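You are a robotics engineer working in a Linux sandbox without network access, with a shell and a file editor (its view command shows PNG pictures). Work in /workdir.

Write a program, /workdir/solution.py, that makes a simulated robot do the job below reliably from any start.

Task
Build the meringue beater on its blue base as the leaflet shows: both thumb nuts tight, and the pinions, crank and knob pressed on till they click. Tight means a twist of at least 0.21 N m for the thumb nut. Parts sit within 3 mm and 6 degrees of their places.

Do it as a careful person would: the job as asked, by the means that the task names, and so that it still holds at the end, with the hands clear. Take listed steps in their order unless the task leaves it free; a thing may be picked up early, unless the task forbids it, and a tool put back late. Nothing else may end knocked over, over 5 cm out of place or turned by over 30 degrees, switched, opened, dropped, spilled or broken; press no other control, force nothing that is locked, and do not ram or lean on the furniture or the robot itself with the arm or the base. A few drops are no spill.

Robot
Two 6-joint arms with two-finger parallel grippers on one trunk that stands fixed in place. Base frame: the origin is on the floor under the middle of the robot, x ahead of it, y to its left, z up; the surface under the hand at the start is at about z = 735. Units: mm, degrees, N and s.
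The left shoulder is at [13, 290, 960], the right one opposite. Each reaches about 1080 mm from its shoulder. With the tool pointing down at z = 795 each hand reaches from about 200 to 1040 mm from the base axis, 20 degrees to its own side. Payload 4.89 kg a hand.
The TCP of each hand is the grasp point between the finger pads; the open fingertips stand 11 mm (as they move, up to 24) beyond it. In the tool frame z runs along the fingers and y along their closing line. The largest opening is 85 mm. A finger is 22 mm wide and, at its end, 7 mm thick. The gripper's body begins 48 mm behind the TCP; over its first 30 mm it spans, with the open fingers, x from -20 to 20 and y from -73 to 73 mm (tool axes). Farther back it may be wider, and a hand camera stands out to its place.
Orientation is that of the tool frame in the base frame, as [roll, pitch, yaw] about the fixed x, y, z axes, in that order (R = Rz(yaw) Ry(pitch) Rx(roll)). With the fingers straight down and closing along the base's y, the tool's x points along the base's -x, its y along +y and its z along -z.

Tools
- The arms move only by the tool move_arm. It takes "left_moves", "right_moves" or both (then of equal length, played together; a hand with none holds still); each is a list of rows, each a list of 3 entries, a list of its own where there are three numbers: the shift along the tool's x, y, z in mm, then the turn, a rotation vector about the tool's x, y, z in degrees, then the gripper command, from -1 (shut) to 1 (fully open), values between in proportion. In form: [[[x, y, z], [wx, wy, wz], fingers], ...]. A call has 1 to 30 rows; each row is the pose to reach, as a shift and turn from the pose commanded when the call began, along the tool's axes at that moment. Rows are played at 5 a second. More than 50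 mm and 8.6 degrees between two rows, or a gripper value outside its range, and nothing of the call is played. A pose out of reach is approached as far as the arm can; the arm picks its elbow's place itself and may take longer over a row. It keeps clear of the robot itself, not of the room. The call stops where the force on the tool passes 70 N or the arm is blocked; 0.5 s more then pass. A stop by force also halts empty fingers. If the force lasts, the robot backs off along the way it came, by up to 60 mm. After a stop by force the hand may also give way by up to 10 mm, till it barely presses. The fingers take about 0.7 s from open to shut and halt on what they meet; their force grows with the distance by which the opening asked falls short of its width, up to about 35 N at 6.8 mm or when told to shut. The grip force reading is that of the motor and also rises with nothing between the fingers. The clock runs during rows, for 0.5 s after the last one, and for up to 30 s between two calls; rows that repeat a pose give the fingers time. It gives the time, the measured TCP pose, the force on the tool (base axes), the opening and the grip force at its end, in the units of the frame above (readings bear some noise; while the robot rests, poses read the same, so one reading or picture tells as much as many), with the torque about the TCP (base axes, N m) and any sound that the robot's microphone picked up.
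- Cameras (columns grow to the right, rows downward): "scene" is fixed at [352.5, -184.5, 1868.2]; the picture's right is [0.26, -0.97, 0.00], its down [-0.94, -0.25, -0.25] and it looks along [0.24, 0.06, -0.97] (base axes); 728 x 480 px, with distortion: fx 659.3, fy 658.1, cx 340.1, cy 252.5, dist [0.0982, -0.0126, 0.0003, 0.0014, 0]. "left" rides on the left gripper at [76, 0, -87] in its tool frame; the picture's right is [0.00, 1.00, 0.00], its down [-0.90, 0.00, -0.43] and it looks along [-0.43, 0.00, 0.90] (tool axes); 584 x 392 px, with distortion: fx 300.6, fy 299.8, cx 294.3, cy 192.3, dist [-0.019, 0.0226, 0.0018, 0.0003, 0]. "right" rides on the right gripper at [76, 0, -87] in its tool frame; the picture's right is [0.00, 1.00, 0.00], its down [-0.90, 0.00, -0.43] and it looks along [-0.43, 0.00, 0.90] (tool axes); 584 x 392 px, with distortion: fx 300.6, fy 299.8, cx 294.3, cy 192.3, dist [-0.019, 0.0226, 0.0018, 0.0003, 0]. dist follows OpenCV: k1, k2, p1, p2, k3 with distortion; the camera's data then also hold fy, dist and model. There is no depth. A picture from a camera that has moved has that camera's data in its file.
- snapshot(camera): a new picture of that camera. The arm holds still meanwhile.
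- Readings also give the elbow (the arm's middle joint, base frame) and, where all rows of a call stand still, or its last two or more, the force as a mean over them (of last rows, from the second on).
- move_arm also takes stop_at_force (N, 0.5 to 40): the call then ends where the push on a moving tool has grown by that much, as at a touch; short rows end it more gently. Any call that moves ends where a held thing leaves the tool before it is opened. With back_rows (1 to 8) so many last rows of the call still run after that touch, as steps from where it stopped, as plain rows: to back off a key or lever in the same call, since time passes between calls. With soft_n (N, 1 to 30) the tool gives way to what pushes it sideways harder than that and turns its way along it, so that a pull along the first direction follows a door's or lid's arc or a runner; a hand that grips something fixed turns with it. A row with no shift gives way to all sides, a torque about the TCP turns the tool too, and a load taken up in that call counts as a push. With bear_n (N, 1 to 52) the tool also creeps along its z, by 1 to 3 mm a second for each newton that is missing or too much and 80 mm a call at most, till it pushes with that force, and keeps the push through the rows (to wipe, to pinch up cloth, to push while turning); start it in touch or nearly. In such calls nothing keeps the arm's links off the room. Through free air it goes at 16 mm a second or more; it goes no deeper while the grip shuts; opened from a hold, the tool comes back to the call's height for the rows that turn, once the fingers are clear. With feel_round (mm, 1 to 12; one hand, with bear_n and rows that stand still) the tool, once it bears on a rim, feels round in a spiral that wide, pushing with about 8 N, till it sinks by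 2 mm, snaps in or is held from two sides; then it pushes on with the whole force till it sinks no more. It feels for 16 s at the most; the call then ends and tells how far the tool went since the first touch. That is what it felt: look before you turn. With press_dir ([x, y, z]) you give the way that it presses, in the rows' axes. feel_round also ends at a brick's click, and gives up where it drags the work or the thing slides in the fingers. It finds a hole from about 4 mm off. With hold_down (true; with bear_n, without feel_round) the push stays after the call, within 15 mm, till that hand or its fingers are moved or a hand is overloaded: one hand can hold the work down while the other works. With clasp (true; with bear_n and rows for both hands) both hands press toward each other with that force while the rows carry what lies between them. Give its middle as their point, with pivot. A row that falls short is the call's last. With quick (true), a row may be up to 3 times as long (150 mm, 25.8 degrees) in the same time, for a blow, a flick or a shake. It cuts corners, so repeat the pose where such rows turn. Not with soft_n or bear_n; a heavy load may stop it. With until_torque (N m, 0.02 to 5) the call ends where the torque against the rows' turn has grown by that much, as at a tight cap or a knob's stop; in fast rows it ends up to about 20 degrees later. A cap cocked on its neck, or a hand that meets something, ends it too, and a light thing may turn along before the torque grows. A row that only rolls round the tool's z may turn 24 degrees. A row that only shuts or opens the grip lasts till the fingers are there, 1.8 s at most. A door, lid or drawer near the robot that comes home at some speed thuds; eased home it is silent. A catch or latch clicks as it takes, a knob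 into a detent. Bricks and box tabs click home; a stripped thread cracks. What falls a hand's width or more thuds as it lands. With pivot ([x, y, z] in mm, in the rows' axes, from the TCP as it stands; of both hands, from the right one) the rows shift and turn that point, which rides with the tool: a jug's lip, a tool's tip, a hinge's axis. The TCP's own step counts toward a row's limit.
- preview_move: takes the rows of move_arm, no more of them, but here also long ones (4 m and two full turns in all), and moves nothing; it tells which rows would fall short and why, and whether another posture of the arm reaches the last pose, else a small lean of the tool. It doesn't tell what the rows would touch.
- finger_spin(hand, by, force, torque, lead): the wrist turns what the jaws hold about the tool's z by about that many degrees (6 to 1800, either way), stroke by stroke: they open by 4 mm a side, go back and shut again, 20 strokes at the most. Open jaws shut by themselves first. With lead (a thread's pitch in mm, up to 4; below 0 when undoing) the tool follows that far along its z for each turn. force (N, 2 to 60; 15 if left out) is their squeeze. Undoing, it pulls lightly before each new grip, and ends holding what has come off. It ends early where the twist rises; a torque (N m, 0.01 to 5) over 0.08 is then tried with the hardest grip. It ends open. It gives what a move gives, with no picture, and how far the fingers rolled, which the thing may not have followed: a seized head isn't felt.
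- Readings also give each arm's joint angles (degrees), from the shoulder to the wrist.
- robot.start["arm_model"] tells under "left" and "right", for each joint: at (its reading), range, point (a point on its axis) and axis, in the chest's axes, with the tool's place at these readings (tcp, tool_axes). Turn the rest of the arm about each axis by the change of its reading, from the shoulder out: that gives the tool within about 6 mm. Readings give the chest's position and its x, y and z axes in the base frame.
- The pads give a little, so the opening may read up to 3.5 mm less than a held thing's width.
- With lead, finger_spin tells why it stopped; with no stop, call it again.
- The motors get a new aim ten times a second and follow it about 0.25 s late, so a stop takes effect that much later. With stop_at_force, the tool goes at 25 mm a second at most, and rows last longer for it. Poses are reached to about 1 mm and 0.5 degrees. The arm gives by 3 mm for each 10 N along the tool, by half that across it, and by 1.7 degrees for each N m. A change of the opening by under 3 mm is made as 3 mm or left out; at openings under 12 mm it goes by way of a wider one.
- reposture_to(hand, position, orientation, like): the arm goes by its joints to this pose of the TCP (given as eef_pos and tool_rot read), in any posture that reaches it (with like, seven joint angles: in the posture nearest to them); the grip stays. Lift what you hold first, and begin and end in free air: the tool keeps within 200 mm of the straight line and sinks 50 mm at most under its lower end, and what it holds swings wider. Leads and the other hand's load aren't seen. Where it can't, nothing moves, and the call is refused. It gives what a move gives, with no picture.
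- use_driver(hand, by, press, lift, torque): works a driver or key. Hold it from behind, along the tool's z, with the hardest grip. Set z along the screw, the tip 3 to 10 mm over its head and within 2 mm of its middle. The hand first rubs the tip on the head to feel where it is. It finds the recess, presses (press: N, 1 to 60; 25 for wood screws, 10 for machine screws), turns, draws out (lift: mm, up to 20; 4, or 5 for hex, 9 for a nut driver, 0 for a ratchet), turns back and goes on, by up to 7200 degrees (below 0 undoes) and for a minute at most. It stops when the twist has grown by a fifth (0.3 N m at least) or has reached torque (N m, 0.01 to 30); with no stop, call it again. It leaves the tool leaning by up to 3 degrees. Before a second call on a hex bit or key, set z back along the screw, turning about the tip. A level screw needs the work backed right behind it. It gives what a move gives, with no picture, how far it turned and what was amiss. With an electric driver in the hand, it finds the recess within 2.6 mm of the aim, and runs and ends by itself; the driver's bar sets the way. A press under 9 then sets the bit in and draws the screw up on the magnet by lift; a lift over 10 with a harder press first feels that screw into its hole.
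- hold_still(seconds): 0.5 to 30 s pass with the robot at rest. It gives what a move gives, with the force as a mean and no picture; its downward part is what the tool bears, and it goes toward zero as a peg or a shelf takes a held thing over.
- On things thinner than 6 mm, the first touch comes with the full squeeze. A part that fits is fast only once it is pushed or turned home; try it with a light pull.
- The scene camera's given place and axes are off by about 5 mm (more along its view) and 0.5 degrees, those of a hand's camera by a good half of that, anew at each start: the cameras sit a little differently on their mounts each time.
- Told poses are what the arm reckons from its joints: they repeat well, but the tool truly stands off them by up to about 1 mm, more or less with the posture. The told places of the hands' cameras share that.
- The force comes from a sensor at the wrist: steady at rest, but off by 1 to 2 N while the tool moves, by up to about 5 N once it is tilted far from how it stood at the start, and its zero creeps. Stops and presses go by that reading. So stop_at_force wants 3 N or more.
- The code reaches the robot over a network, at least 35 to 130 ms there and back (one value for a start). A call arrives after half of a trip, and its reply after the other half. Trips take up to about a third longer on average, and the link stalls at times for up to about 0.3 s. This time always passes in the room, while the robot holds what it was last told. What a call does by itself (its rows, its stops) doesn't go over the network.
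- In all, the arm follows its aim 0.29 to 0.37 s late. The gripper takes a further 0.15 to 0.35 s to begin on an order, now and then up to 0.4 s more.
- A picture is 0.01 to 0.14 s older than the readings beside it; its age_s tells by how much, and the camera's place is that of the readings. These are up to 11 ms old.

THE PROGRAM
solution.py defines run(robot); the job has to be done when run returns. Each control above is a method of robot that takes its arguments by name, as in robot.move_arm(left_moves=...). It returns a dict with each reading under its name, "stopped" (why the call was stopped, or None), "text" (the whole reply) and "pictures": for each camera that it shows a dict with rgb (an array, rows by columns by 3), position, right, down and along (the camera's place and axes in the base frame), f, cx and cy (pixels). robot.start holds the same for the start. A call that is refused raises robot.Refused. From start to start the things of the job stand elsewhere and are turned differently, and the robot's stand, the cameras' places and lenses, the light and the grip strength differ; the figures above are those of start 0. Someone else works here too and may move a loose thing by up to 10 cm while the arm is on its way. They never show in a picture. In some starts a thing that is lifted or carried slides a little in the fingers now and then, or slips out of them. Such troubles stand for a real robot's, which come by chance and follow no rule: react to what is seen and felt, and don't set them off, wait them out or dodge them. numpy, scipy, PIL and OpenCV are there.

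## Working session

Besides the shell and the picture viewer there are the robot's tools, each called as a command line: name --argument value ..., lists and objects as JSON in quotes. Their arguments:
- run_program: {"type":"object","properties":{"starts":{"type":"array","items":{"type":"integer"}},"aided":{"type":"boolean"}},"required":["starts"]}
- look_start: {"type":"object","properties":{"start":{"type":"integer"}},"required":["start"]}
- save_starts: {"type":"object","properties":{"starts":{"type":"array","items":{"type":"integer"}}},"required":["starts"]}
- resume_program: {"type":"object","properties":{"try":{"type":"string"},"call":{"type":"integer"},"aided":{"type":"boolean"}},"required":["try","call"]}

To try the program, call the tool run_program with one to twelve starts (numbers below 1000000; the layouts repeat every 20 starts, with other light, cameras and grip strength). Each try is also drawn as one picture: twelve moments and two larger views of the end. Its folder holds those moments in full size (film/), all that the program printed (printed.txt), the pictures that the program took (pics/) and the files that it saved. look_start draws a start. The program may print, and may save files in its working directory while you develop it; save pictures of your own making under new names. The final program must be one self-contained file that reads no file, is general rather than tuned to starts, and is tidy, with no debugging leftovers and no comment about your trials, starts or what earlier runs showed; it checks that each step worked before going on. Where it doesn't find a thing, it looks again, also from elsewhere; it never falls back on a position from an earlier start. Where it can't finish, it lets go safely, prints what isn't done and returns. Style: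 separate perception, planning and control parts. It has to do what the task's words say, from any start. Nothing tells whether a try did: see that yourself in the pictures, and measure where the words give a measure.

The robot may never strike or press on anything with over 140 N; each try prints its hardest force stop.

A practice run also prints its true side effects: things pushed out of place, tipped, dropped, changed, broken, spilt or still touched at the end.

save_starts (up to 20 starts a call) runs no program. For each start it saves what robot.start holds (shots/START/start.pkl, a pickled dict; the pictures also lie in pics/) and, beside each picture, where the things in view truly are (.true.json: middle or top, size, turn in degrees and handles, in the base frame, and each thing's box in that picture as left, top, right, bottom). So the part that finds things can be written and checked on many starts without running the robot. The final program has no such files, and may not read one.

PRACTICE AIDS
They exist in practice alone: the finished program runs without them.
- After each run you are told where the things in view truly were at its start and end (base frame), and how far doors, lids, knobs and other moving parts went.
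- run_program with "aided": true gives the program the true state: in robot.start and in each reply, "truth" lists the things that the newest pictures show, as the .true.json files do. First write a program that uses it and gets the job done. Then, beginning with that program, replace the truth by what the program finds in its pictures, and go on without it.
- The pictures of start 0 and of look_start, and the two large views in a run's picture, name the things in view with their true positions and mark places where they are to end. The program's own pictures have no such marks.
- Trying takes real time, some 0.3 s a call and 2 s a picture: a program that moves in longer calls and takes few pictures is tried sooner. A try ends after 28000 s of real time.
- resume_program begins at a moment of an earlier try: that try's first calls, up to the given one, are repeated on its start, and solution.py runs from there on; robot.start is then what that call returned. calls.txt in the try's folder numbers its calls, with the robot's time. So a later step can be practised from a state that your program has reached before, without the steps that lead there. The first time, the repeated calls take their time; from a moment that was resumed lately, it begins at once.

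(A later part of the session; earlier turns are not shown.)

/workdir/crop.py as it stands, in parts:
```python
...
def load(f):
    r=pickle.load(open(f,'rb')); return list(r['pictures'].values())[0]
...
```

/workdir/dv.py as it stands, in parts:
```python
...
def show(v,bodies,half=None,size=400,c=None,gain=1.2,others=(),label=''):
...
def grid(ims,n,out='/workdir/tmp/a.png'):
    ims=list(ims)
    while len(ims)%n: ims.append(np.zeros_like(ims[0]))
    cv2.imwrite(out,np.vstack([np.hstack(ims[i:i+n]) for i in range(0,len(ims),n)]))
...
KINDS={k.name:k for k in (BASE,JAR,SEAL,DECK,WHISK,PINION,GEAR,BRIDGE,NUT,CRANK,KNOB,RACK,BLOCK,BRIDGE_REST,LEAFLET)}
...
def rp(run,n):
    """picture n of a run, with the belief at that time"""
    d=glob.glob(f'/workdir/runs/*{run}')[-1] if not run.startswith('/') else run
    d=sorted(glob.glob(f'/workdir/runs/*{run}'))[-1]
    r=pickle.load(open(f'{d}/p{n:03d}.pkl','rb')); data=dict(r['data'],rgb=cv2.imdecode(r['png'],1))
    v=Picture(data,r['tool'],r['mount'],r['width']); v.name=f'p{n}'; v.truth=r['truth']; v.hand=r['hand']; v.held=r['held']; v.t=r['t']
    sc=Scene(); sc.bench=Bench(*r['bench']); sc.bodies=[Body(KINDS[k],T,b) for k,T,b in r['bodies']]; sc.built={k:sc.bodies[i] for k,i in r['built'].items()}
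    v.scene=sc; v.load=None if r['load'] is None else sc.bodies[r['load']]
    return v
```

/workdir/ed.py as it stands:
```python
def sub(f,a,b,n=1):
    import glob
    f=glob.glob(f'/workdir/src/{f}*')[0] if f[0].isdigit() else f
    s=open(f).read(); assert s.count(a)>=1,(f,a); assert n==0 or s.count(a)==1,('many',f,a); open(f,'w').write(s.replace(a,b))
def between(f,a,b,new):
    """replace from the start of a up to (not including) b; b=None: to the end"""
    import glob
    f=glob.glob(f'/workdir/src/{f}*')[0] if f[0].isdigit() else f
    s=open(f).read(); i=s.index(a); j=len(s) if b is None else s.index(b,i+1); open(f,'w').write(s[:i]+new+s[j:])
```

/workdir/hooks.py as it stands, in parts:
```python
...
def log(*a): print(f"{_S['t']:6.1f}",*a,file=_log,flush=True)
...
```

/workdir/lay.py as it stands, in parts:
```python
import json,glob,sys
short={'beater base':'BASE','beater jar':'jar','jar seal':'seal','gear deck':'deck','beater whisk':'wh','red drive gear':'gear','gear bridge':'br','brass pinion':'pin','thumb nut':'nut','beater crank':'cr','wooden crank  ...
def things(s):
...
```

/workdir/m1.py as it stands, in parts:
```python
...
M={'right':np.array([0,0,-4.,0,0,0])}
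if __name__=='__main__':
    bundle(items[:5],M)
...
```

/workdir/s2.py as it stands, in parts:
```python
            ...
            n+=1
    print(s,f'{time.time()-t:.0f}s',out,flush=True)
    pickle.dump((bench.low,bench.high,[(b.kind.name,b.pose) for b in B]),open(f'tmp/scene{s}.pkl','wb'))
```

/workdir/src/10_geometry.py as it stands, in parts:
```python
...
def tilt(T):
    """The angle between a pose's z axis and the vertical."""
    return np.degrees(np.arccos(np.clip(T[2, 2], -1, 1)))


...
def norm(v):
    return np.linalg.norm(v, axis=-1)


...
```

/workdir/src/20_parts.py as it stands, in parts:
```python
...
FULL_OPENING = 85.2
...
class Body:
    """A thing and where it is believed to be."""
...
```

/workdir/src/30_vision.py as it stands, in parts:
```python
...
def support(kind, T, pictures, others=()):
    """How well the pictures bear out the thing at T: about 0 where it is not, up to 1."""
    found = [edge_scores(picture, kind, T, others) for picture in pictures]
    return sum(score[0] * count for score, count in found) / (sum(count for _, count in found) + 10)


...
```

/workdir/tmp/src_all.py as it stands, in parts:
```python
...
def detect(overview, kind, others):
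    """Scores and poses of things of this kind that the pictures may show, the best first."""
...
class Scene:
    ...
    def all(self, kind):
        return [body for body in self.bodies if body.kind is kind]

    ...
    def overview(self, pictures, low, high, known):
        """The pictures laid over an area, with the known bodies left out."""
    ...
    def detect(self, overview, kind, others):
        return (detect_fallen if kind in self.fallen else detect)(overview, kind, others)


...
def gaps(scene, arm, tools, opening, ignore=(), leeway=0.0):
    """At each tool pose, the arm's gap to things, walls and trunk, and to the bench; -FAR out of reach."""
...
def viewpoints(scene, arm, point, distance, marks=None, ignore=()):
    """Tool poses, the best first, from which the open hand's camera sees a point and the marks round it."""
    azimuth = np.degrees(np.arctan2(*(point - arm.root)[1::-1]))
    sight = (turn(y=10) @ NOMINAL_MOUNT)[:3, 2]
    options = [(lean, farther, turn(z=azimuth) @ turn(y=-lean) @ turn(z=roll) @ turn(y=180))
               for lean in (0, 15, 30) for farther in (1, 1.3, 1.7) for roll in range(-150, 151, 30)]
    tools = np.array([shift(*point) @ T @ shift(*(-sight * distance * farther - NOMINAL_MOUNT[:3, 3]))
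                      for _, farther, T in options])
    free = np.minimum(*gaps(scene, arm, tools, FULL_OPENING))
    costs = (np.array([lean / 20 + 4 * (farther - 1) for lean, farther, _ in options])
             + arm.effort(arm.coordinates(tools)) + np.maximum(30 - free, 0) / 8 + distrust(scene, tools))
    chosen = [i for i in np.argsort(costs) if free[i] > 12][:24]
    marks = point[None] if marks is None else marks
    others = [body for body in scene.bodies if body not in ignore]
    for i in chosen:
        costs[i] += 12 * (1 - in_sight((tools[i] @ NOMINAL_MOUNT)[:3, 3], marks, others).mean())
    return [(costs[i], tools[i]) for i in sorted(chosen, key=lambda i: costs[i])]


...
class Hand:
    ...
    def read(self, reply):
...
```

```bash
cd /workdir && cat src/30_vision.py; sed -n 1,150p src/35_survey.py
```

```text
# ----------------------------------------------------------------------------
# Perception, part 1: fitting the edges of a known shape to pictures
# ----------------------------------------------------------------------------

NOMINAL_MOUNT = shift(76, 0, -87) @ turn(-19.97, -20.0, 88.41)
RAY_STEPS = np.r_[np.arange(0.9, 10, 0.9), np.arange(10, 50, 2.5), np.arange(50, 230, 5)]


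def in_sight(eye, points, bodies):
    """Which points have no opaque body between them and the eye."""
    seen, sight = np.ones(len(points), bool), unit(eye - points)
    for body in bodies:
        if body.kind is JAR:
            continue
        offset = body.middle - points
        along = np.maximum((offset * sight).sum(1), 0)
        near = seen & (norm(offset - sight * along[:, None]) < body.kind.shape.size / 2)
        if near.any():
            rays = points[near, None] + sight[near, None] * RAY_STEPS[:, None]
            seen[near] = body.distance(rays.reshape(-1, 3), 1.0).reshape(near.sum(), -1).min(1) > -0.3
    return seen


class Picture:
    """A picture from a hand's camera, with the camera's true pose."""

    def __init__(self, data, tool, mount, opening):
        self.data, self.tool, self.camera, self.opening = data, tool, tool @ mount, opening
        rgb = data['rgb'].astype(np.float32)
        self.height, self.width = rgb.shape[:2]
        self.image = cv2.GaussianBlur(rgb, (0, 0), 0.7) * np.float32(110 / max(np.median(rgb[:220]), 20))

    @property
    def eye(self):
        return self.camera[:3, 3]

    def project(self, points):
        local = (points - self.eye) @ self.camera[:3, :3]
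        depth = np.maximum(local[..., 2], 1.0)
        x, y = np.clip(local[..., 0] / depth, -2, 2), np.clip(local[..., 1] / depth, -2, 2)
        k1, k2, p1, p2, k3 = self.data['dist']
        r = x * x + y * y
        scale = 1 + r * (k1 + r * (k2 + r * k3))
        return np.stack([self.data['cx'] + self.data['f'] * (x * scale + 2 * p1 * x * y + p2 * (r + 2 * x * x)),
                         self.data['cy'] + self.data['fy'] * (y * scale + p1 * (r + 2 * y * y) + 2 * p2 * x * y)], -1)

    def contains(self, pixels, margin=3):
        return ((pixels >= margin) & (pixels <= (self.width - 1 - margin, self.height - 1 - margin))).all(-1)

    def sample(self, layer, pixels, how=cv2.INTER_LINEAR):
        pixels = np.asarray(pixels, np.float32)
        return cv2.remap(layer, pixels[..., 0], pixels[..., 1], how, borderMode=cv2.BORDER_REPLICATE)

    @cached_property
    def unmasked(self):
        """1 at the pixels that the fingers leave free, 0 elsewhere."""
        mask = np.ones((self.height, self.width), np.float32)
        for corners in finger_blocks(self.opening):
            outline = cv2.convexHull(self.project(apply(self.tool, corners)).astype(np.float32))
            cv2.fillConvexPoly(mask, np.round(outline).astype(np.int32), 0)
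        return cv2.erode(mask, np.ones((5, 5), np.uint8))

    def visible(self, points, bodies):
        """Which points lie in the picture and behind neither the fingers nor the given bodies."""
        pixels = self.project(points)
        seen = self.contains(pixels) & (self.sample(self.unmasked, pixels[None])[0] > 0.5)
        seen[seen] = in_sight(self.eye, points[seen], bodies)
        return seen

    @cached_property
    def ridges(self):
        """Thin bright lines, as on the jar."""
        bright = self.image[..., 1:].mean(2)
        return bright - cv2.morphologyEx(bright, cv2.MORPH_OPEN, np.ones((7, 7), np.uint8))

    @cached_property
    def directions(self):
        """At each pixel, the doubled direction of an edge there, as a vector of length below one."""
        gx, gy = (cv2.Sobel(self.image, cv2.CV_32F, *order) / 8 for order in ((1, 0), (0, 1)))
        xx, yy, xy = (cv2.GaussianBlur((a * b).sum(2), (0, 0), 0.7) for a, b in ((gx, gx), (gy, gy), (gx, gy)))
        return np.dstack([xx - yy, 2 * xy]) / (xx + yy + 30)[..., None]

    def normals(self, points, tangents):
        pixels = self.project(points)
        along = unit(self.project(points + 0.1 * tangents) - pixels)
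        return pixels, along[:, ::-1] * (1, -1)

    def find_edges(self, pixels, normals, reach, ridge=False):
        """How far along each normal the best edge lies, and a weight for it."""
        offsets = np.arange(-reach - 1, reach + 1.01, 0.25)
        line = pixels[:, None] + normals[:, None] * offsets[:, None]
        side = normals[:, None, ::-1] * (0.7, -0.7)
        layer = self.ridges if ridge else self.image
        profile = sum(self.sample(layer, line + k * side, cv2.INTER_CUBIC) for k in (-1, 0, 1)) / 3
        strength = profile[:, 2:-2] if ridge else norm(profile[:, 4:] - profile[:, :-4])
        offsets = offsets[3:-3]
        before, here, after = strength[:, :-2], strength[:, 1:-1], strength[:, 2:]
        merit = np.where((here >= before) & (here > after), np.minimum(here, 25 + here / 4), 0)
        merit = merit * np.exp(-(offsets / reach) ** 2)
        rows, best = np.arange(len(pixels)), merit.argmax(1)
        a, b, c = before[rows, best], here[rows, best], after[rows, best]
        offset = offsets[best] + 0.125 * (a - c) / np.minimum(a - 2 * b + c, -1e-6)
        return np.clip(offset, -reach, reach), (merit[rows, best] > 4) * np.minimum(b / 20, 1)


def outline_in(picture, kind, T, others=(), limit=600):
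    """Those edge points of a thing at T that the picture shows, and their directions, in its own frame."""
    points, tangents = kind.shape.edges(apply(inverse(T), picture.eye))
    keep = np.unique(np.linspace(0, len(points) - 1, min(len(points), limit)).astype(int))
    points, tangents = points[keep], tangents[keep]
    seen = picture.visible(apply(T, points), [Body(kind, T)] + list(others))
    return points[seen], tangents[seen]


def edge_rows(picture, points, tangents, centre, reach, ridge=False):
    """Least-squares rows: how a shift and a turn about `centre` would move points onto their edges."""
    pixels, normals = picture.normals(points, tangents)
    offset, weight = picture.find_edges(pixels, normals, reach, ridge)
    slope = np.stack([((picture.project(points + 0.05 * axis) - pixels) * normals).sum(1) / 0.05
                      for axis in np.eye(3)], 1)
    return np.c_[slope, np.radians(np.cross(points - centre, slope))], offset, weight


def robust_step(rows, offset, weight, reach, stiffness, pull):
    """The step that best meets the edges, outliers aside, against a prior that pulls back."""
    step = np.zeros(6)
    for width in (reach, reach / 2, reach / 3):
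        w = weight / (1 + ((offset - rows @ step) / width) ** 2) ** 2 / 0.7 ** 2
        step = np.linalg.solve(rows.T @ (rows * w[:, None]) + stiffness, rows.T @ (w * offset) + stiffness @ pull)
    return step


def fit(bodies, pictures, freedom, others=(), reaches=(4, 3, 2, 1.5, 1.5), axes=np.eye(3), centre=None):
    """The motion that best lays the bodies, as one rigid group, on the pictures' edges.

    freedom: how far they may be off, as three shifts and three turns along `axes`."""
    frame = np.kron(np.eye(2), axes)
    stiffness = frame @ np.diag(1 / np.maximum(freedom, 1e-3) ** 2) @ frame.T
    centre = bodies[0].middle if centre is None else centre
    motion, outlines = pose(), []
    for index, reach in enumerate(reaches):
        if index % 2 == 0:
            moved = [Body(b.kind, motion @ b.pose) for b in bodies]
            outlines = [(picture, body, *outline_in(picture, body.kind, now.pose,
                                                    [b for b in moved if b is not now] + list(others)))
                        for picture in pictures for body, now in zip(bodies, moved)]
        here = apply(motion, centre)
        found = [edge_rows(picture, apply(motion @ body.pose, points), tangents @ (motion @ body.pose)[:3, :3].T,
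                           here, reach, body.kind is JAR)
                 for picture, body, points, tangents in outlines if len(points)]
        if not found:
            break
        pull = -np.r_[here - centre, rotation_vector(motion)]
        step = robust_step(*(np.concatenate(column) for column in zip(*found)), reach, stiffness, pull)
        motion = shift(*step[:3]) @ about(here, turn(*step[3:])) @ motion
    return motion


def agreement(directions, normals):
    """How well each row of sampled edge directions agrees with the expected normals."""
    nx, ny = normals.T
    return (directions[..., 0] * (nx * nx - ny * ny) + directions[..., 1] * 2 * nx * ny).mean(1)


def edge_scores(picture, kind, T, others=(), shifts=np.zeros((1, 3)), blur=0.0, limit=600):
    """How well the picture's edges bear out the thing at each shift from T, and from how many points."""
    points, tangents = outline_in(picture, kind, T, others, limit)
    if len(points) < 8:
        return np.zeros(len(shifts)), 0
    points = apply(T, points)
    pixels, normals = picture.normals(points, tangents @ T[:3, :3].T)
    slopes = np.stack([picture.project(points + axis) - pixels for axis in np.eye(3)])
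    pixels = pixels + np.tensordot(shifts, slopes, 1)
    layer = picture.ridges if kind is JAR else picture.directions
    values = picture.sample(cv2.GaussianBlur(layer, (0, 0), blur) if blur else layer, pixels)
    if kind is JAR:
        return (values / (values + 10)).mean(1), len(points)
    return agreement(values, normals), len(points)


def support(kind, T, pictures, others=()):
    """How well the pictures bear out the thing at T: about 0 where it is not, up to 1."""
    found = [edge_scores(picture, kind, T, others) for picture in pictures]
    return sum(score[0] * count for score, count in found) / (sum(count for _, count in found) + 10)


def search(kind, T, pictures, others, radius, turns=(0,), spins=(0,), step=1.5, keep=1):
    """The best poses, by the pictures' edges, among level shifts and turns of T and spins about its own axis."""
    grid = np.arange(-int(radius / step), int(radius / step) + 1) * step
    shifts = np.array([(x, y, 0) for x in grid for y in grid if np.hypot(x, y) <= radius + 1e-6])
    results = []
    for angle, spin in product(turns, spins):
        turned = about(apply(T, kind.shape.middle), turn(z=angle)) @ T @ turn(z=spin)
        found = [edge_scores(picture, kind, turned, others, shifts, 0.8, 260) for picture in pictures]
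        scores = sum(score * count for score, count in found) / (sum(count for _, count in found) + 10)
        results.append((scores.max(), shift(*shifts[scores.argmax()]) @ turned))
    return [T for _, T in sorted(results, key=lambda result: -result[0])[:keep]]


def pad_edges():
    """Points and directions of the edges of the fully open finger pads, in the tool frame."""
    segments = [((11, 43.96, -24), (11, 43.96, 6)), ((11, 49.04, -24), (11, 49.04, 0)),
                ((-11, 42.56, -22), (-11, 42.56, 5)), ((-6, 42.56, 10.93), (6, 42.56, 10.93)),
                ((11, 44.6, 7.28), (11, 48.4, 7.28)), ((11, 44.6, -26.59), (11, 48.4, -26.59))]
    points, tangents = [], []
    for segment, count in zip(segments, (16, 14, 16, 10, 8, 8)):
        for side in (1, -1):
            a, b = np.array(segment) * (1, side, 1)
            points.append(np.linspace(a, b, count))
            tangents.append(np.tile(unit(b - a), (count, 1)))
    return np.vstack(points), np.vstack(tangents)


def find_mount(shots):
    """The camera's true pose on its hand, from how the open finger pads show in its pictures,
    and the share of the pads' edges that bear it out."""
    data = dict(shots[0], rgb=np.mean([shot['rgb'] for shot in shots], axis=0))
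    picture = Picture(data, pose(), NOMINAL_MOUNT, FULL_OPENING)
    points, tangents = pad_edges()
    offsets = np.array(list(product(np.arange(-10, 10.1, 0.8), repeat=3)))
    scores = agreement(picture.sample(cv2.GaussianBlur(picture.directions, (0, 0), 1.5),
                                      picture.project(points - offsets[:, None])), picture.normals(points, tangents)[1])
    stiffness = np.diag(1 / np.array([4, 4, 4, 0.3, 0.3, 0.3]) ** 2)
    results = []
    for offset in offsets[np.argsort(-scores)[:60:5]]:
        picture.camera = shift(*offset) @ NOMINAL_MOUNT
        for reach in (5, 4, 3, 2, 1.5, 1.5, 1.5):
            rows, miss, weight = edge_rows(picture, points, tangents, picture.eye, reach)
            pull = np.r_[picture.eye - NOMINAL_MOUNT[:3, 3], rotation_vector(picture.camera @ inverse(NOMINAL_MOUNT))]
            step = robust_step(rows, miss, 4 * weight, reach, stiffness, pull)
            picture.camera = shift(*-step[:3]) @ about(picture.eye, turn(*-step[3:])) @ picture.camera
        results.append((picture.camera, float((weight * (np.abs(miss) < 0.4)).mean())))
    return max(results, key=lambda result: result[1])
# ----------------------------------------------------------------------------
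# Perception, part 2: finding the bench and the things on it
# ----------------------------------------------------------------------------

CELL = 2.0
WHOLE_AREA = np.array([(200.0, -760.0), (1300.0, 760.0)])


def ramp(values, low, high):
    return np.clip((values - low) / (high - low), 0, 1)


@lru_cache(maxsize=8)
def colour_layers(picture):
    """How much each pixel has of each colour, judged against the colour of the bench's wood."""
    red, green, blue = np.moveaxis(np.log(picture.image + 6) - wood_colour(picture), 2, 0)
    cool, fresh = blue - red - 0.16 * ramp(green, 0.25, 0.6), green - red     # sunlit wood looks paler
    blueness = ramp(cool, 0.55, 0.8)
    return {'blue': blueness, 'red': ramp(-fresh, 0.17, 0.3), 'yellow': ramp(fresh - 0.45 * cool, 0.07, 0.15),
            'grey': ramp(cool, 0.2, 0.38) * (1 - blueness), 'foreign': ramp(cool, 0.15, 0.3),
            'glass': picture.ridges / (picture.ridges + 10), 'wood': green, 'rough': green}


def wood_colour(picture):
    """The log colour of the bench in a picture: the median of its warmer pixels."""
    pixels = np.log(picture.image[::3, ::3][picture.unmasked[::3, ::3] > 0] + 6)
    cool, fresh = pixels[:, 2] - pixels[:, 0], pixels[:, 1] - pixels[:, 0]
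    warm = (cool < -0.33) & (fresh > -0.45) & (np.abs(fresh - 0.42 * cool) < 0.1)
    return np.median(pixels[warm], axis=0) if warm.sum() > 300 else np.median(pixels, axis=0) + (0.2, 0, -0.3)


def colour_share(kind, T, pictures, others):
    """How much of the visible skin of a thing at T shows its colour; 1 for kinds that have no clear one."""
    if kind.colour in ('glass', 'rough'):
        return 1.0
    skin, values = apply(T, kind.shape.skin), [0.0]
    for picture in pictures:
        colours = picture.sample(colour_layers(picture)[kind.colour], picture.project(skin)[None])[0]
        values += list(colours[picture.visible(skin, [Body(kind, T), *others])])
    return np.mean(values)


def cover(picture, points):
    """The pixels within the convex outline of points, with a narrow margin."""
    local = (points - picture.eye) @ picture.camera[:3, :3]
    local, data = local[local[:, 2] > 20], picture.data
    mask = np.zeros((picture.height, picture.width), np.uint8)
    if len(local) > 2:
        pixels = local[:, :2] / local[:, 2:] * (data['f'], data['fy']) + (data['cx'], data['cy'])
        outline = cv2.convexHull(np.round(pixels).astype(np.int32))
        cv2.polylines(cv2.fillConvexPoly(mask, outline, 1), [outline], True, 1, 3)
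    return mask > 0


class Overview:
    """Pictures laid together on level planes over an area of the bench. Rows run along y."""

    def __init__(self, pictures, low, high):
        self.pictures, self.corner = pictures, np.array(low, float)
        self.blocks = np.ceil((high - self.corner) / (4 * CELL)).astype(int)
        self.layers = [colour_layers(picture) for picture in pictures]
        self.heights = [np.where(picture.unmasked > 0, -100, 1000).astype(np.float32) for picture in pictures]

    def point(self, row, column):
        return self.corner + CELL * (np.array([column, row]) + 0.5)

    def confine(self, bench):
        """Leaves out the pixels that show what lies beyond the bench."""
        x, y = np.meshgrid(*np.linspace(bench.low + 15, bench.high - 15, 60).T)
        for picture, heights in zip(self.pictures, self.heights):
            heights[~cover(picture, np.c_[x.ravel(), y.ravel(), np.full(x.size, BENCH_Z)])] = 1000

    def hide(self, body):
        """Notes how high a known body stands at the pixels that show it."""
        for (picture, heights), lump in product(zip(self.pictures, self.heights), body.kind.shape.lumps):
            if body.kind is not JAR:
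                points = apply(body.pose, lump)
                pixels = cover(picture, points)
                heights[pixels] = np.maximum(heights[pixels], points[:, 2].max() - BENCH_Z)

    def plane(self, colour, level, floor=0.0):
        """The mean of a colour over the pictures at a height, and where any picture shows that plane.
        With a floor, only what shows against known things of that height counts."""
        x, y = np.meshgrid(*(self.corner[i] + 4 * CELL * (np.arange(self.blocks[i]) + 0.5) for i in (0, 1)))
        points = np.dstack([x, y, np.full_like(x, BENCH_Z + level)])
        tallest = 200 if level > 60 else 0      # high planes pass in front of most known bodies
        total, weights = 0.0, 1e-6
        for picture, layers, heights in zip(self.pictures, self.layers, self.heights):
            sight = picture.eye - points
            worth = (400 / norm(sight)) ** 2 * unit(sight)[..., 2].clip(0, 1) ** 2
            worth *= sight @ picture.camera[:3, 2] < 0
            pixels, worth = (cv2.resize(grid.astype(np.float32), None, fx=4, fy=4)
                             for grid in (picture.project(points), worth))
            behind = picture.sample(heights, pixels, cv2.INTER_NEAREST)
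            free = picture.contains(pixels) & (behind < max(tallest, floor + 6 * (floor > 0)))
            values = picture.sample(layers[colour], pixels)
            if colour == 'wood':
                values = off_grain(values)
            elif colour == 'rough':
                values, free = against_grain(values), cv2.erode(free.astype(np.uint8), np.ones((5, 3), np.uint8))
            total, weights = total + worth * free * values, weights + worth * free
        return (total / weights).astype(np.float32), weights > 0.02


def off_grain(brightness):
    """How far the brightness departs from that of the wood's grain, which runs down the columns."""
    coarse = cv2.resize(brightness, None, fx=1, fy=0.25, interpolation=cv2.INTER_AREA)
    grain = cv2.resize(median_filter(coarse, size=(15, 1)), brightness.shape[::-1])
    return np.clip((brightness - grain) / 0.2, -1, 1)


def against_grain(brightness):
    """How much the brightness changes along the wood's grain."""
    return ramp(np.abs(cv2.Sobel(brightness, cv2.CV_32F, 0, 1)) / (8 * CELL), 0.004, 0.02)


@dataclass
class Bench:
    """The corners of the bench's top. Walls may stand at its sides and its back."""
    low: np.ndarray
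    high: np.ndarray

    def to_edge(self, points):
        return np.minimum(points[..., :2] - self.low, self.high - points[..., :2]).min(-1)

    def to_walls(self, points):
        return np.minimum(points[..., 1] - self.low[1], (self.high - points[..., :2]).min(-1)) + 8


def find_bench(overview):
    foreign, seen = overview.plane('foreign', 0)
    wood = seen & (foreign < 0.5)
    limits = []
    for axis in (0, 1):
        kept = wood.sum(axis) >= 0.2 * seen.sum(axis)
        runs, _ = label(kept)
        inside = np.flatnonzero(runs == np.bincount(runs, wood.sum(axis) * kept).argmax())
        limits.append(inside[[0, -1]])
    return Bench(*(overview.point(row, column) for column, row in zip(*limits)))


@lru_cache(maxsize=None)
def stencil(kind, rest):
    """Weights that add up the colour on a resting thing and take off the colour round it."""
    halo = 9.0 if kind.colour == 'rough' else 0.0
    reach = norm(apply(rest.pose, kind.shape.skin)[:, :2]).max() + halo + 12
    span = np.arange(-int(reach / CELL), int(reach / CELL) + 1) * CELL
    x, y = np.meshgrid(span, span)
    body = Body(kind, rest.pose)
    gap = np.min([body.distance(np.c_[x.ravel(), y.ravel(), np.full(x.size, rest.level + dz)], 1.0)
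```

```bash
cd /workdir && cat > x1.py <<'EOF'
import pickle,glob,sys
last={}
for f in sorted(glob.glob(f'runs/{sys.argv[1]}/p*.pkl')):
    r=pickle.load(open(f,'rb'))
    for t in r['truth'] or []:
        if any(k in t['name'] for k in sys.argv[2:]):
            L=last.setdefault(t['name'],[])
            if not any(sum(abs(a-b) for a,b in zip(c,t['centre']))<4 for c in L):
                L.append(t['centre']); print(f[-8:-4],r['t'],t['name'],t['centre'],t['tilt'])
EOF
python3 x1.py 021_start149 whisk gear nut
```

```text
p000 4.0 gear deck [836.0, -302.0, 752.0] 0
p000 4.0 beater whisk [681.0, 56.0, 805.0] 0
p000 4.0 beater whisk [607.0, 338.0, 805.0] 0
p000 4.0 red drive gear [641.0, -146.0, 763.0] 0
p000 4.0 gear bridge [715.0, -299.0, 754.0] 0
p000 4.0 thumb nut [552.0, -199.0, 743.0] 0
p000 4.0 thumb nut [493.0, -146.0, 743.0] 0
p001 6.3 whisk rack [785.0, 305.0, 800.0] 0
p003 15.0 gear block [637.0, -225.0, 744.0] 0
p025 247.1 thumb nut [549.0, -160.0, 743.0] 0
p032 324.6 beater whisk [650.0, 33.0, 792.0] 39
p033 352.3 beater whisk [275.0, -525.0, 18.0] 87
p049 469.9 red drive gear [644.0, -176.0, 760.0] 32
p049 469.9 thumb nut [498.0, -80.0, 793.0] 90
p050 484.7 thumb nut [500.0, -81.0, 749.0] 90
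p061 545.6 red drive gear [645.0, -179.0, 760.0] 32
```

```bash
cd /workdir && awk '$1>280 && $1<360' runs/021_start149/log.txt | cut -c1-200; cat w.py; grep -n "" runs/021_start149/calls.txt | awk '{ if ($0 ~ /3(2[0-9]|3[0-9]|4[0-9])\.[0-9] /) print }' | cut -c1-200 | head -20; python3 w.py 021_start149 31:whisk 32:whisk 33 49
```

```text
 280.3    p29 detect seal 1.87/0.90@709,156t0
 280.3 DROP seal t0 lean 0 from [733.9 157.6] at [733.5 156.5 954.5] p28-29 FOUND [708.8 156.2 741. ] t0 TRUE [([709.0, 156.0, 741.0], 0)] thud
 280.3 DROP righted seal [(array([708.8, 156.2, 741. ]), [([709.0, 156.0, 741.0], 0)])]
 313.2    p31 detect pinion 1.34/0.46@649,38t0
 324.6    p32 refit [ 0.1 -0.  -0.2] [0.  0.  0.1] [648.6  38.1   0.1] h13.1 t0.0
 331.4 TROUBLE the fingers missed the pinion
 331.4 recover
 336.8 DROP nomove pinion [672.9 -37.5  13.5] h34.7 t111.0
 345.0    HEARD thud, thud
 350.2    OFF [2.7 0.8 1.4] [ 525.2 -141.9  802.2] 22 time: 350.2|left_eef_pos: [525.2, -141.9, 802.2]|left_tool_rot: [-179.9, 0.0, -173.0]|left_ft_force: [-0.4, -0.5, 0.0]|left_wrist_torque: [0.07, -
 355.9    p34 detect nut 1.49/0.74@549,-160t0 0.05/0.04@536,-159t0 0.03/0.02@548,-83t0
"""w.py RUN n[:kind[:half]] ... [-n no overlay] : view logged pictures"""
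from dv import *
import sys
a=[x for x in sys.argv[1:] if x[0]!='-']; ims=[]; run=a[0]; size=330 if len(a)>5 else 400
for x in a[1:]:
    if 'start' in x: run=x; continue
    f=x.split(':'); v=rp(run,int(f[0]))
    if len(f)==1: im=show(v,[] if '-n' in sys.argv else v.scene.bodies,size=size)
    else:
        bs=[b for b in v.scene.bodies if b.kind.name.startswith(f[1])]; b=min(bs,key=lambda b:norm(b.middle-v.tool[:3,3]))
        im=show(v,[] if '-n' in sys.argv else [b],float(f[2]) if len(f)>2 else b.kind.shape.size*.7,size=size,c=b.middle,others=v.scene.bodies)
    ims.append(im)
w=max(i.shape[1] for i in ims); ims=[np.pad(i,((0,0),(0,w-i.shape[1]),(0,0))) for i in ims]
grid(ims,min(len(ims),2 if w>size else 3 if len(ims)>4 else 4))
121:121 321.8 s move_arm
122:122 324.6 s move_arm
123:123 324.7 s snapshot
124:124 327.5 s move_arm
125:125 329.8 s move_arm
126:126 331.4 s move_arm
127:127 333.3 s move_arm
128:128 335.0 s move_arm
129:129 336.8 s move_arm
130:130 342.7 s move_arm
131:131 345.0 s move_arm
```

View /workdir/tmp/a.png

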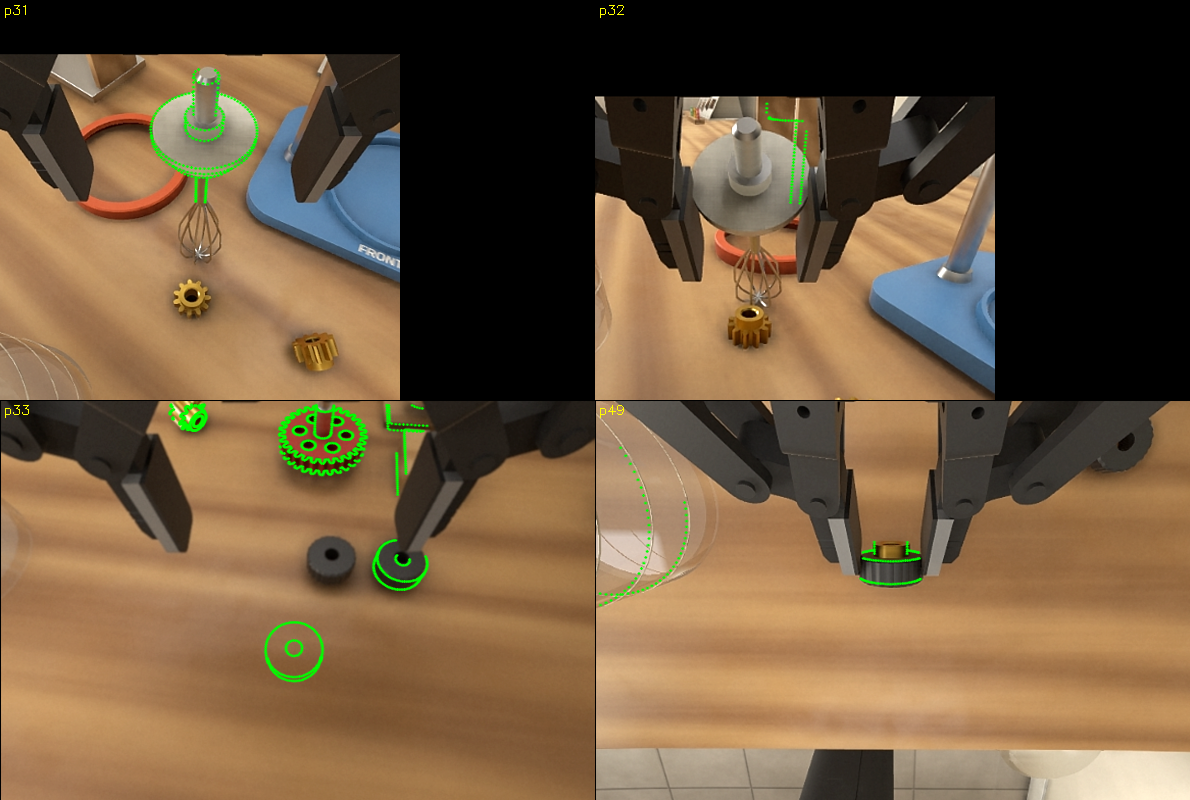

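```bash
cd /workdir && python3 - <<'EOF'
from ed import *
sub('40',"    free = np.minimum(*gaps(scene, arm, tools, FULL_OPENING))\n","    free = np.min([gaps(scene, arm, tools, opening) for opening in (0, FULL_OPENING / 2, FULL_OPENING)], axis=(0, 1))\n")
EOF
grep -E "detect (pinion|nut)" runs/021_start1{43,49,57}/log.txt 2>/dev/null| cut -c15-150 || true; for s in 143 149 157; do grep -E "detect (pinion|nut)" runs/021_start$s/log.txt | awk '$1>100' | cut -c1-120; done | tail -0
```

```text
143/log.txt:  19.3    p5 detect nut 1.59/0.82@544,-20t0 1.58/0.80@556,-360t0 0.89/0.22@997,158t0
143/log.txt:  19.3    p5 detect pinion 1.09/0.24@452,-101t0 1.03/0.22@499,189t0
143/log.txt: 185.7    p22 detect pinion 1.22/0.39@452,-101t0 0.04/0.04@586,-99t0 0.02/0.02@555,-106t0
143/log.txt: 216.9    p25 detect pinion 1.30/0.46@437,-95t0
143/log.txt: 231.2    p27 detect nut 1.52/0.72@522,-109t0 0.08/0.09@520,-93t0 0.08/0.08@592,-40t0
143/log.txt: 238.8    p29 detect nut 1.63/0.85@522,-109t0 0.17/0.12@594,3t0 0.14/0.07@593,-42t0
143/log.txt: 246.3    p31 detect nut 1.51/0.75@522,-109t0 0.11/0.11@450,-105t0 0.06/0.05@428,21t0
143/log.txt: 273.0    p34 detect nut 1.08/0.67@582,-113t180 0.45/0.29@620,-58t94
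143/log.txt: 284.7    p36 detect nut 1.29/0.80@582,-112t0 0.66/0.45@624,-56t108 0.36/0.23@641,-42t0
143/log.txt: 302.3    p38 detect nut 1.15/0.67@582,-113t0 0.53/0.24@610,-58t90
143/log.txt: 374.8    p49 detect pinion 1.36/0.44@499,189t0
143/log.txt: 407.3    p52 detect pinion 1.21/0.36@546,153t0
143/log.txt: 428.5    p54 detect nut 1.15/0.67@582,-113t0 0.20/0.15@621,-48t168
143/log.txt: 458.5    p57 detect nut 1.23/0.82@660,-46t0 0.34/0.20@717,-53t40
143/log.txt: 472.3    p59 detect nut 1.11/0.78@659,-46t180 0.49/0.41@621,-56t99 0.26/0.24@723,-54t26
143/log.txt: 508.5    p65 detect nut 1.03/0.58@234,-192t109 0.88/0.16@227,-596t40 0.83/0.14@217,211t40
143/log.txt: 519.9    p67 detect nut 0.76/0.25@219,-174t90 0.70/0.15@222,-232t180 0.66/0.17@223,-99t180
143/log.txt: 547.6    p73 detect nut 1.04/0.37@226,-253t180 1.01/0.30@998,-237t40 0.80/0.22@226,252t180
143/log.txt: 560.5    p75 detect nut 0.79/0.25@225,-384t90 0.79/0.25@224,-322t90 0.74/0.20@219,-288t40
143/log.txt: 570.6    p77 detect nut 0.85/0.29@1003,-202t40 0.80/0.21@901,-238t40 0.68/0.23@1001,-238t180
143/log.txt: 585.1    p79 detect nut 0.70/0.20@221,126t90 0.66/0.17@217,166t90 0.47/0.11@219,226t180
143/log.txt: 610.4    p85 detect nut 0.93/0.18@973,157t180 0.83/0.22@956,158t180 0.72/0.21@968,157t0
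149/log.txt:  23.5    p5 detect nut 1.53/0.74@492,-146t0 1.53/0.76@551,-199t0
149/log.txt:  23.5    p5 detect pinion 1.15/0.29@649,38t0 0.85/0.18@593,-41t0
149/log.txt: 119.3    p12 detect pinion 1.33/0.39@593,-41t0 0.07/0.07@718,-41t0 0.03/0.03@666,26t0
149/log.txt: 152.1    p15 detect pinion 1.16/0.29@669,-43t111
149/log.txt: 163.7    p17 detect pinion 1.05/0.28@663,-44t90
149/log.txt: 174.7    p19 detect pinion 1.11/0.28@671,-47t111
149/log.txt: 199.9    p21 detect pinion 1.15/0.31@669,-43t111
149/log.txt: 222.7    p23 detect nut 1.38/0.64@493,-146t0 0.05/0.03@492,-119t0 0.05/0.04@492,-173t0
149/log.txt: 313.2    p31 detect pinion 1.34/0.46@649,38t0
149/log.txt: 355.9    p34 detect nut 1.49/0.74@549,-160t0 0.05/0.04@536,-159t0 0.03/0.02@548,-83t0
149/log.txt: 364.5    p36 detect nut 1.56/0.77@549,-160t0 0.03/0.03@595,-57t0 -0.00/-0.00@587,-38t0
149/log.txt: 371.1    p38 detect nut 1.40/0.66@549,-160t0 0.03/0.03@522,-158t0 0.03/0.02@549,-133t0
149/log.txt: 398.8    p41 detect nut 1.13/0.73@618,28t180 0.60/0.42@639,-198t90
149/log.txt: 407.9    p43 detect nut 1.11/0.78@617,27t0 0.78/0.62@754,-48t113
149/log.txt: 416.3    p45 detect nut 1.06/0.62@617,28t180 0.59/0.47@747,-46t36 0.32/0.10@530,66t90
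149/log.txt: 446.5    p47 detect nut 1.09/0.76@617,28t180 0.36/0.15@512,40t90 0.28/0.10@521,79t40
149/log.txt: 488.9    p51 detect nut 0.82/0.43@494,-81t90 0.43/0.08@523,38t90
149/log.txt: 503.7    p53 detect nut 0.96/0.47@497,-80t180 0.56/0.26@543,47t90 0.47/0.15@588,60t90
149/log.txt: 527.5    p59 detect nut 1.03/0.53@499,-81t90 1.01/0.41@521,40t40 0.99/0.34@1092,72t40
149/log.txt: 545.6    p61 detect nut 0.96/0.45@498,-81t180 0.91/0.33@527,39t90
149/log.txt: 555.9    p63 detect nut 0.77/0.24@1094,73t180 0.75/0.15@1091,-10t90 0.67/0.19@967,74t40
149/log.txt: 580.9    p69 detect nut 0.98/0.44@947,66t111 0.75/0.19@1091,5t90 0.61/0.19@1096,73t180
149/log.txt: 603.3    p71 detect nut 0.80/0.23@1096,7t40 0.71/0.19@971,73t40 0.67/0.19@972,74t40
157/log.txt:  22.6    p5 detect nut 1.56/0.78@629,75t0 1.45/0.70@551,-134t0 0.87/0.30@666,-471t0
157/log.txt:  22.6    p5 detect pinion 1.10/0.27@600,17t0 1.02/0.28@456,113t0
157/log.txt:  54.1    p7 detect pinion 1.30/0.38@600,17t0 0.05/0.05@667,17t0 0.01/0.01@528,11t0
157/log.txt:  78.5    p10 detect pinion 1.33/0.47@734,-5t0
157/log.txt: 123.0    p12 detect pinion 1.26/0.50@734,-6t0
157/log.txt: 183.7    p16 detect pinion 1.28/0.33@421,-141t0
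157/log.txt: 201.3    p18 detect nut 1.56/0.75@630,74t0
157/log.txt: 235.4    p21 detect nut 1.35/0.76@645,67t0 0.75/0.48@808,17t40
157/log.txt: 249.9    p23 detect pinion 1.25/0.44@456,113t0
157/log.txt: 281.1    p26 detect pinion 1.23/0.35@456,114t180
157/log.txt: 317.8    p28 detect pinion 1.24/0.34@456,114t180
157/log.txt: 365.3    p32 detect pinion 1.10/0.28@595,-36t111
157/log.txt: 391.7    p34 detect pinion 1.09/0.29@595,-38t111
157/log.txt: 427.0    p37 detect pinion 1.11/0.28@597,-40t90
157/log.txt: 462.7    p39 detect pinion 1.13/0.29@594,-43t90
157/log.txt: 496.8    p42 detect nut 1.33/0.71@550,-134t0 0.55/0.14@490,-13t40
157/log.txt: 535.8    p45 detect nut 0.34/0.05@636,144t40 0.15/0.03@755,-32t180 0.10/0.01@643,109t0
157/log.txt: 546.5    p47 detect nut 0.78/0.60@696,-40t97 0.51/0.45@705,50t157
157/log.txt: 582.7    p53 detect nut 1.23/0.84@521,-152t0 0.45/0.15@341,731t90 0.25/0.04@350,660t180
```

```bash
cd /workdir && cat > fc.py <<'EOF'
"""fallen cases: (run, last picture, kind) with truth"""
from dv import *
import re,sys
NAMES={'seal':'jar seal','deck':'gear deck','whisk':'beater whisk','gear':'red drive gear','bridge':'gear bridge','pinion':'brass pinion','nut':'thumb nut','crank':'beater crank','knob':'wooden crank knob','jar':'beater jar'}
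def cases(kind,runs='02[0-9]'):
    """consecutive picture pairs, from close by, that show a part which has come to lie somewhere new"""
    out=[]
    for d in sorted(glob.glob(f'runs/{runs}_*')):
        if 'DROP' not in open(d+'/log.txt').read(): continue
        ns=sorted({int(m[1]) for m in re.finditer(r'p(\d+) detect '+kind.name,open(d+'/log.txt').read())})
        first=[t['centre'] for n in range(6) for t in pickle.load(open(f'{d}/p{n:03d}.pkl','rb'))['truth'] if t['name']==NAMES[kind.name]]
        for n in ns[1:]:
            R=[pickle.load(open(f'{d}/p{k:03d}.pkl','rb')) for k in (n-1,n)]
            for t in R[1]['truth']:
                if t['name']==NAMES[kind.name] and all(norm(np.subtract(t['centre'],c))>8 for c in first) and any(u['centre']==t['centre'] for u in R[0]['truth']):
                    if all(abs(r['tool'][2,3]-1060)>1 for r in R): out.append((d[5:],n,np.array(t['centre']),t['tilt']))
    return out
def setup(kind,run,n,c):
    V=[rp(run,k) for k in (n-1,n)]; sc=V[-1].scene; sc.fallen={kind}
    tr=[t['centre'] for v in V for t in v.truth if t['name']==NAMES[kind.name] and norm(np.subtract(t['centre'],c))>5]
    others=[o for o in sc.bodies if o.kind is not kind or any(norm(o.middle-t)<10 for t in tr)]
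    return V,sc,others
if __name__=='__main__':
    kind=KINDS[sys.argv[1]]; ims=[]; bad=0; C=[c for c in cases(kind) if '-a' in sys.argv or c[3]>3]
    for run,n,c,tl in C:
        V,sc,others=setup(kind,run,n,c); t=time.time()
        r=sc.detect(sc.overview(V,c[:2]-130,c[:2]+130,others),kind,others)
        ok=r and norm(Body(kind,r[0][1]).middle-c)<2.5 and abs(tilt(r[0][1])-tl)<8 and r[0][0]>.88*kind.sure; bad+=not ok
        if not ok or '-v' in sys.argv:
            print(run[-3:],n,f'd{norm(V[0].eye-c):.0f} t{tl} z{c[2]-735:.0f}','|',' ; '.join(f'{s:.2f}/{support(kind,T,V,others):.2f} e{norm(Body(kind,T).middle-c):.0f} t{tilt(T):.0f}' for s,T in r[:2]),f'{time.time()-t:.0f}s',flush=True)
        if not ok and r: ims+=[show(v,[Body(kind,r[0][1])],kind.shape.size*.6,size=220,c=c,label=run[-3:]) for v in V]
    print(kind.name,'bad',bad,'of',len(C))
    if ims: grid(ims[:24],6,f'tmp/f_{kind.name}.png')
EOF
python3 fc.py pinion > tmp/o1.txt 2>&1 & python3 fc.py nut > tmp/o2.txt 2>&1; wait; cat tmp/o1.txt tmp/o2.txt
```

```text
124 21 d163 t90 z11 | 0.53/0.52 e201 t154 ; 0.39/0.33 e114 t111 15s
124 23 d298 t90 z11 | 1.15/0.27 e5 t90 7s
124 27 d377 t90 z11 |  0s
124 30 d313 t90 z11 |  0s
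124 74 d364 t90 z11 |  0s
124 77 d326 t90 z11 |  0s
124 79 d382 t90 z11 | 0.53/0.55 e133 t116 ; 0.32/0.38 e132 t135 6s
124 81 d356 t90 z11 |  0s
126 24 d229 t110 z10 | 0.80/0.37 e7 t111 6s
126 26 d401 t110 z10 | 0.80/0.27 e6 t90 7s
126 85 d625 t110 z10 |  0s
149 15 d163 t110 z10 | 1.14/0.25 e5 t111 6s
149 17 d301 t110 z10 | 1.06/0.29 e7 t90 6s
149 19 d154 t110 z10 | 1.11/0.28 e4 t111 5s
157 32 d147 t90 z11 | 1.10/0.29 e7 t111 8s
157 34 d149 t90 z11 | 1.10/0.28 e4 t111 7s
157 37 d148 t90 z11 | 1.10/0.28 e4 t90 5s
157 39 d146 t90 z11 | 1.12/0.28 e3 t90 8s
pinion bad 18 of 22
124 35 d262 t90 z14 | 0.33/0.22 e157 t90 ; 0.31/0.31 e137 t38 4s
124 37 d308 t90 z14 | 0.42/0.36 e24 t90 ; 0.21/0.25 e149 t20 2s
124 39 d210 t90 z14 | 0.89/0.63 e1 t90 1s
124 42 d164 t90 z14 | 0.18/0.02 e106 t40 1s
124 42 d225 t180 z16 | 0.70/0.68 e42 t180 ; 0.17/0.24 e108 t110 3s
124 44 d358 t180 z16 | 0.61/0.56 e45 t180 3s
126 102 d272 t38 z26 | 1.25/0.53 e3 t180 ; 0.41/0.20 e142 t90 3s
129 75 d247 t180 z8 | 1.05/0.32 e135 t90 ; 0.78/0.27 e146 t40 1s
129 78 d257 t180 z8 | 0.88/0.29 e142 t90 ; 0.26/0.06 e155 t0 3s
129 80 d358 t180 z8 | 0.92/0.34 e144 t90 ; 0.46/0.12 e141 t90 3s
132 29 d297 t180 z8 | 1.23/0.80 e1 t0 ; 0.93/0.35 e134 t90 2s
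132 33 d204 t180 z8 | 0.99/0.38 e1 t180 ; 0.55/0.32 e146 t98 2s
132 36 d206 t180 z8 | 0.98/0.40 e1 t180 ; 0.56/0.30 e146 t90 2s
132 89 d149 t180 z8 | 1.12/0.42 e147 t0 ; 1.09/0.66 e1 t0 2s
132 92 d151 t180 z8 | 1.03/0.46 e113 t0 ; 0.84/0.20 e143 t40 4s
132 94 d297 t180 z8 | 1.11/0.53 e114 t40 ; 0.83/0.21 e134 t40 5s
132 96 d150 t180 z8 | 1.21/0.77 e1 t0 ; 1.00/0.51 e123 t169 3s
132 98 d160 t180 z8 | 1.15/0.71 e2 t0 ; 0.92/0.36 e112 t0 3s
132 101 d159 t180 z8 | 1.38/0.83 e170 t0 ; 1.01/0.46 e115 t40 3s
132 103 d301 t180 z8 | 1.10/0.59 e114 t163 ; 1.06/0.74 e1 t180 4s
132 105 d166 t180 z8 | 0.79/0.32 e62 t90 ; 0.65/0.21 e66 t40 2s
143 36 d294 t180 z8 | 1.28/0.80 e1 t0 ; 0.67/0.45 e71 t108 5s
143 38 d148 t180 z8 | 1.14/0.65 e1 t0 2s
143 54 d147 t180 z8 | 1.14/0.67 e0 t0 2s
143 57 d232 t180 z23 | 1.23/0.82 e1 t0 ; 0.47/0.27 e37 t90 5s
143 67 d595 t180 z23 | 0.32/0.32 e166 t40 1s
143 75 d617 t180 z23 | 0.31/0.31 e164 t40 1s
143 77 d363 t180 z23 | 0.37/0.24 e129 t40 ; 0.34/0.33 e93 t45 1s
143 79 d657 t180 z23 |  0s
149 51 d154 t90 z14 | 0.84/0.43 e0 t90 ; 0.42/0.08 e121 t90 3s
149 53 d301 t90 z14 | 0.96/0.47 e7 t180 ; 0.56/0.26 e138 t90 3s
149 61 d231 t90 z14 | 0.96/0.45 e6 t180 ; 0.91/0.34 e123 t90 2s
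149 63 d527 t90 z14 |  0s
149 71 d617 t90 z14 |  0s
157 45 d294 t180 z8 |  0s
nut bad 35 of 41
```

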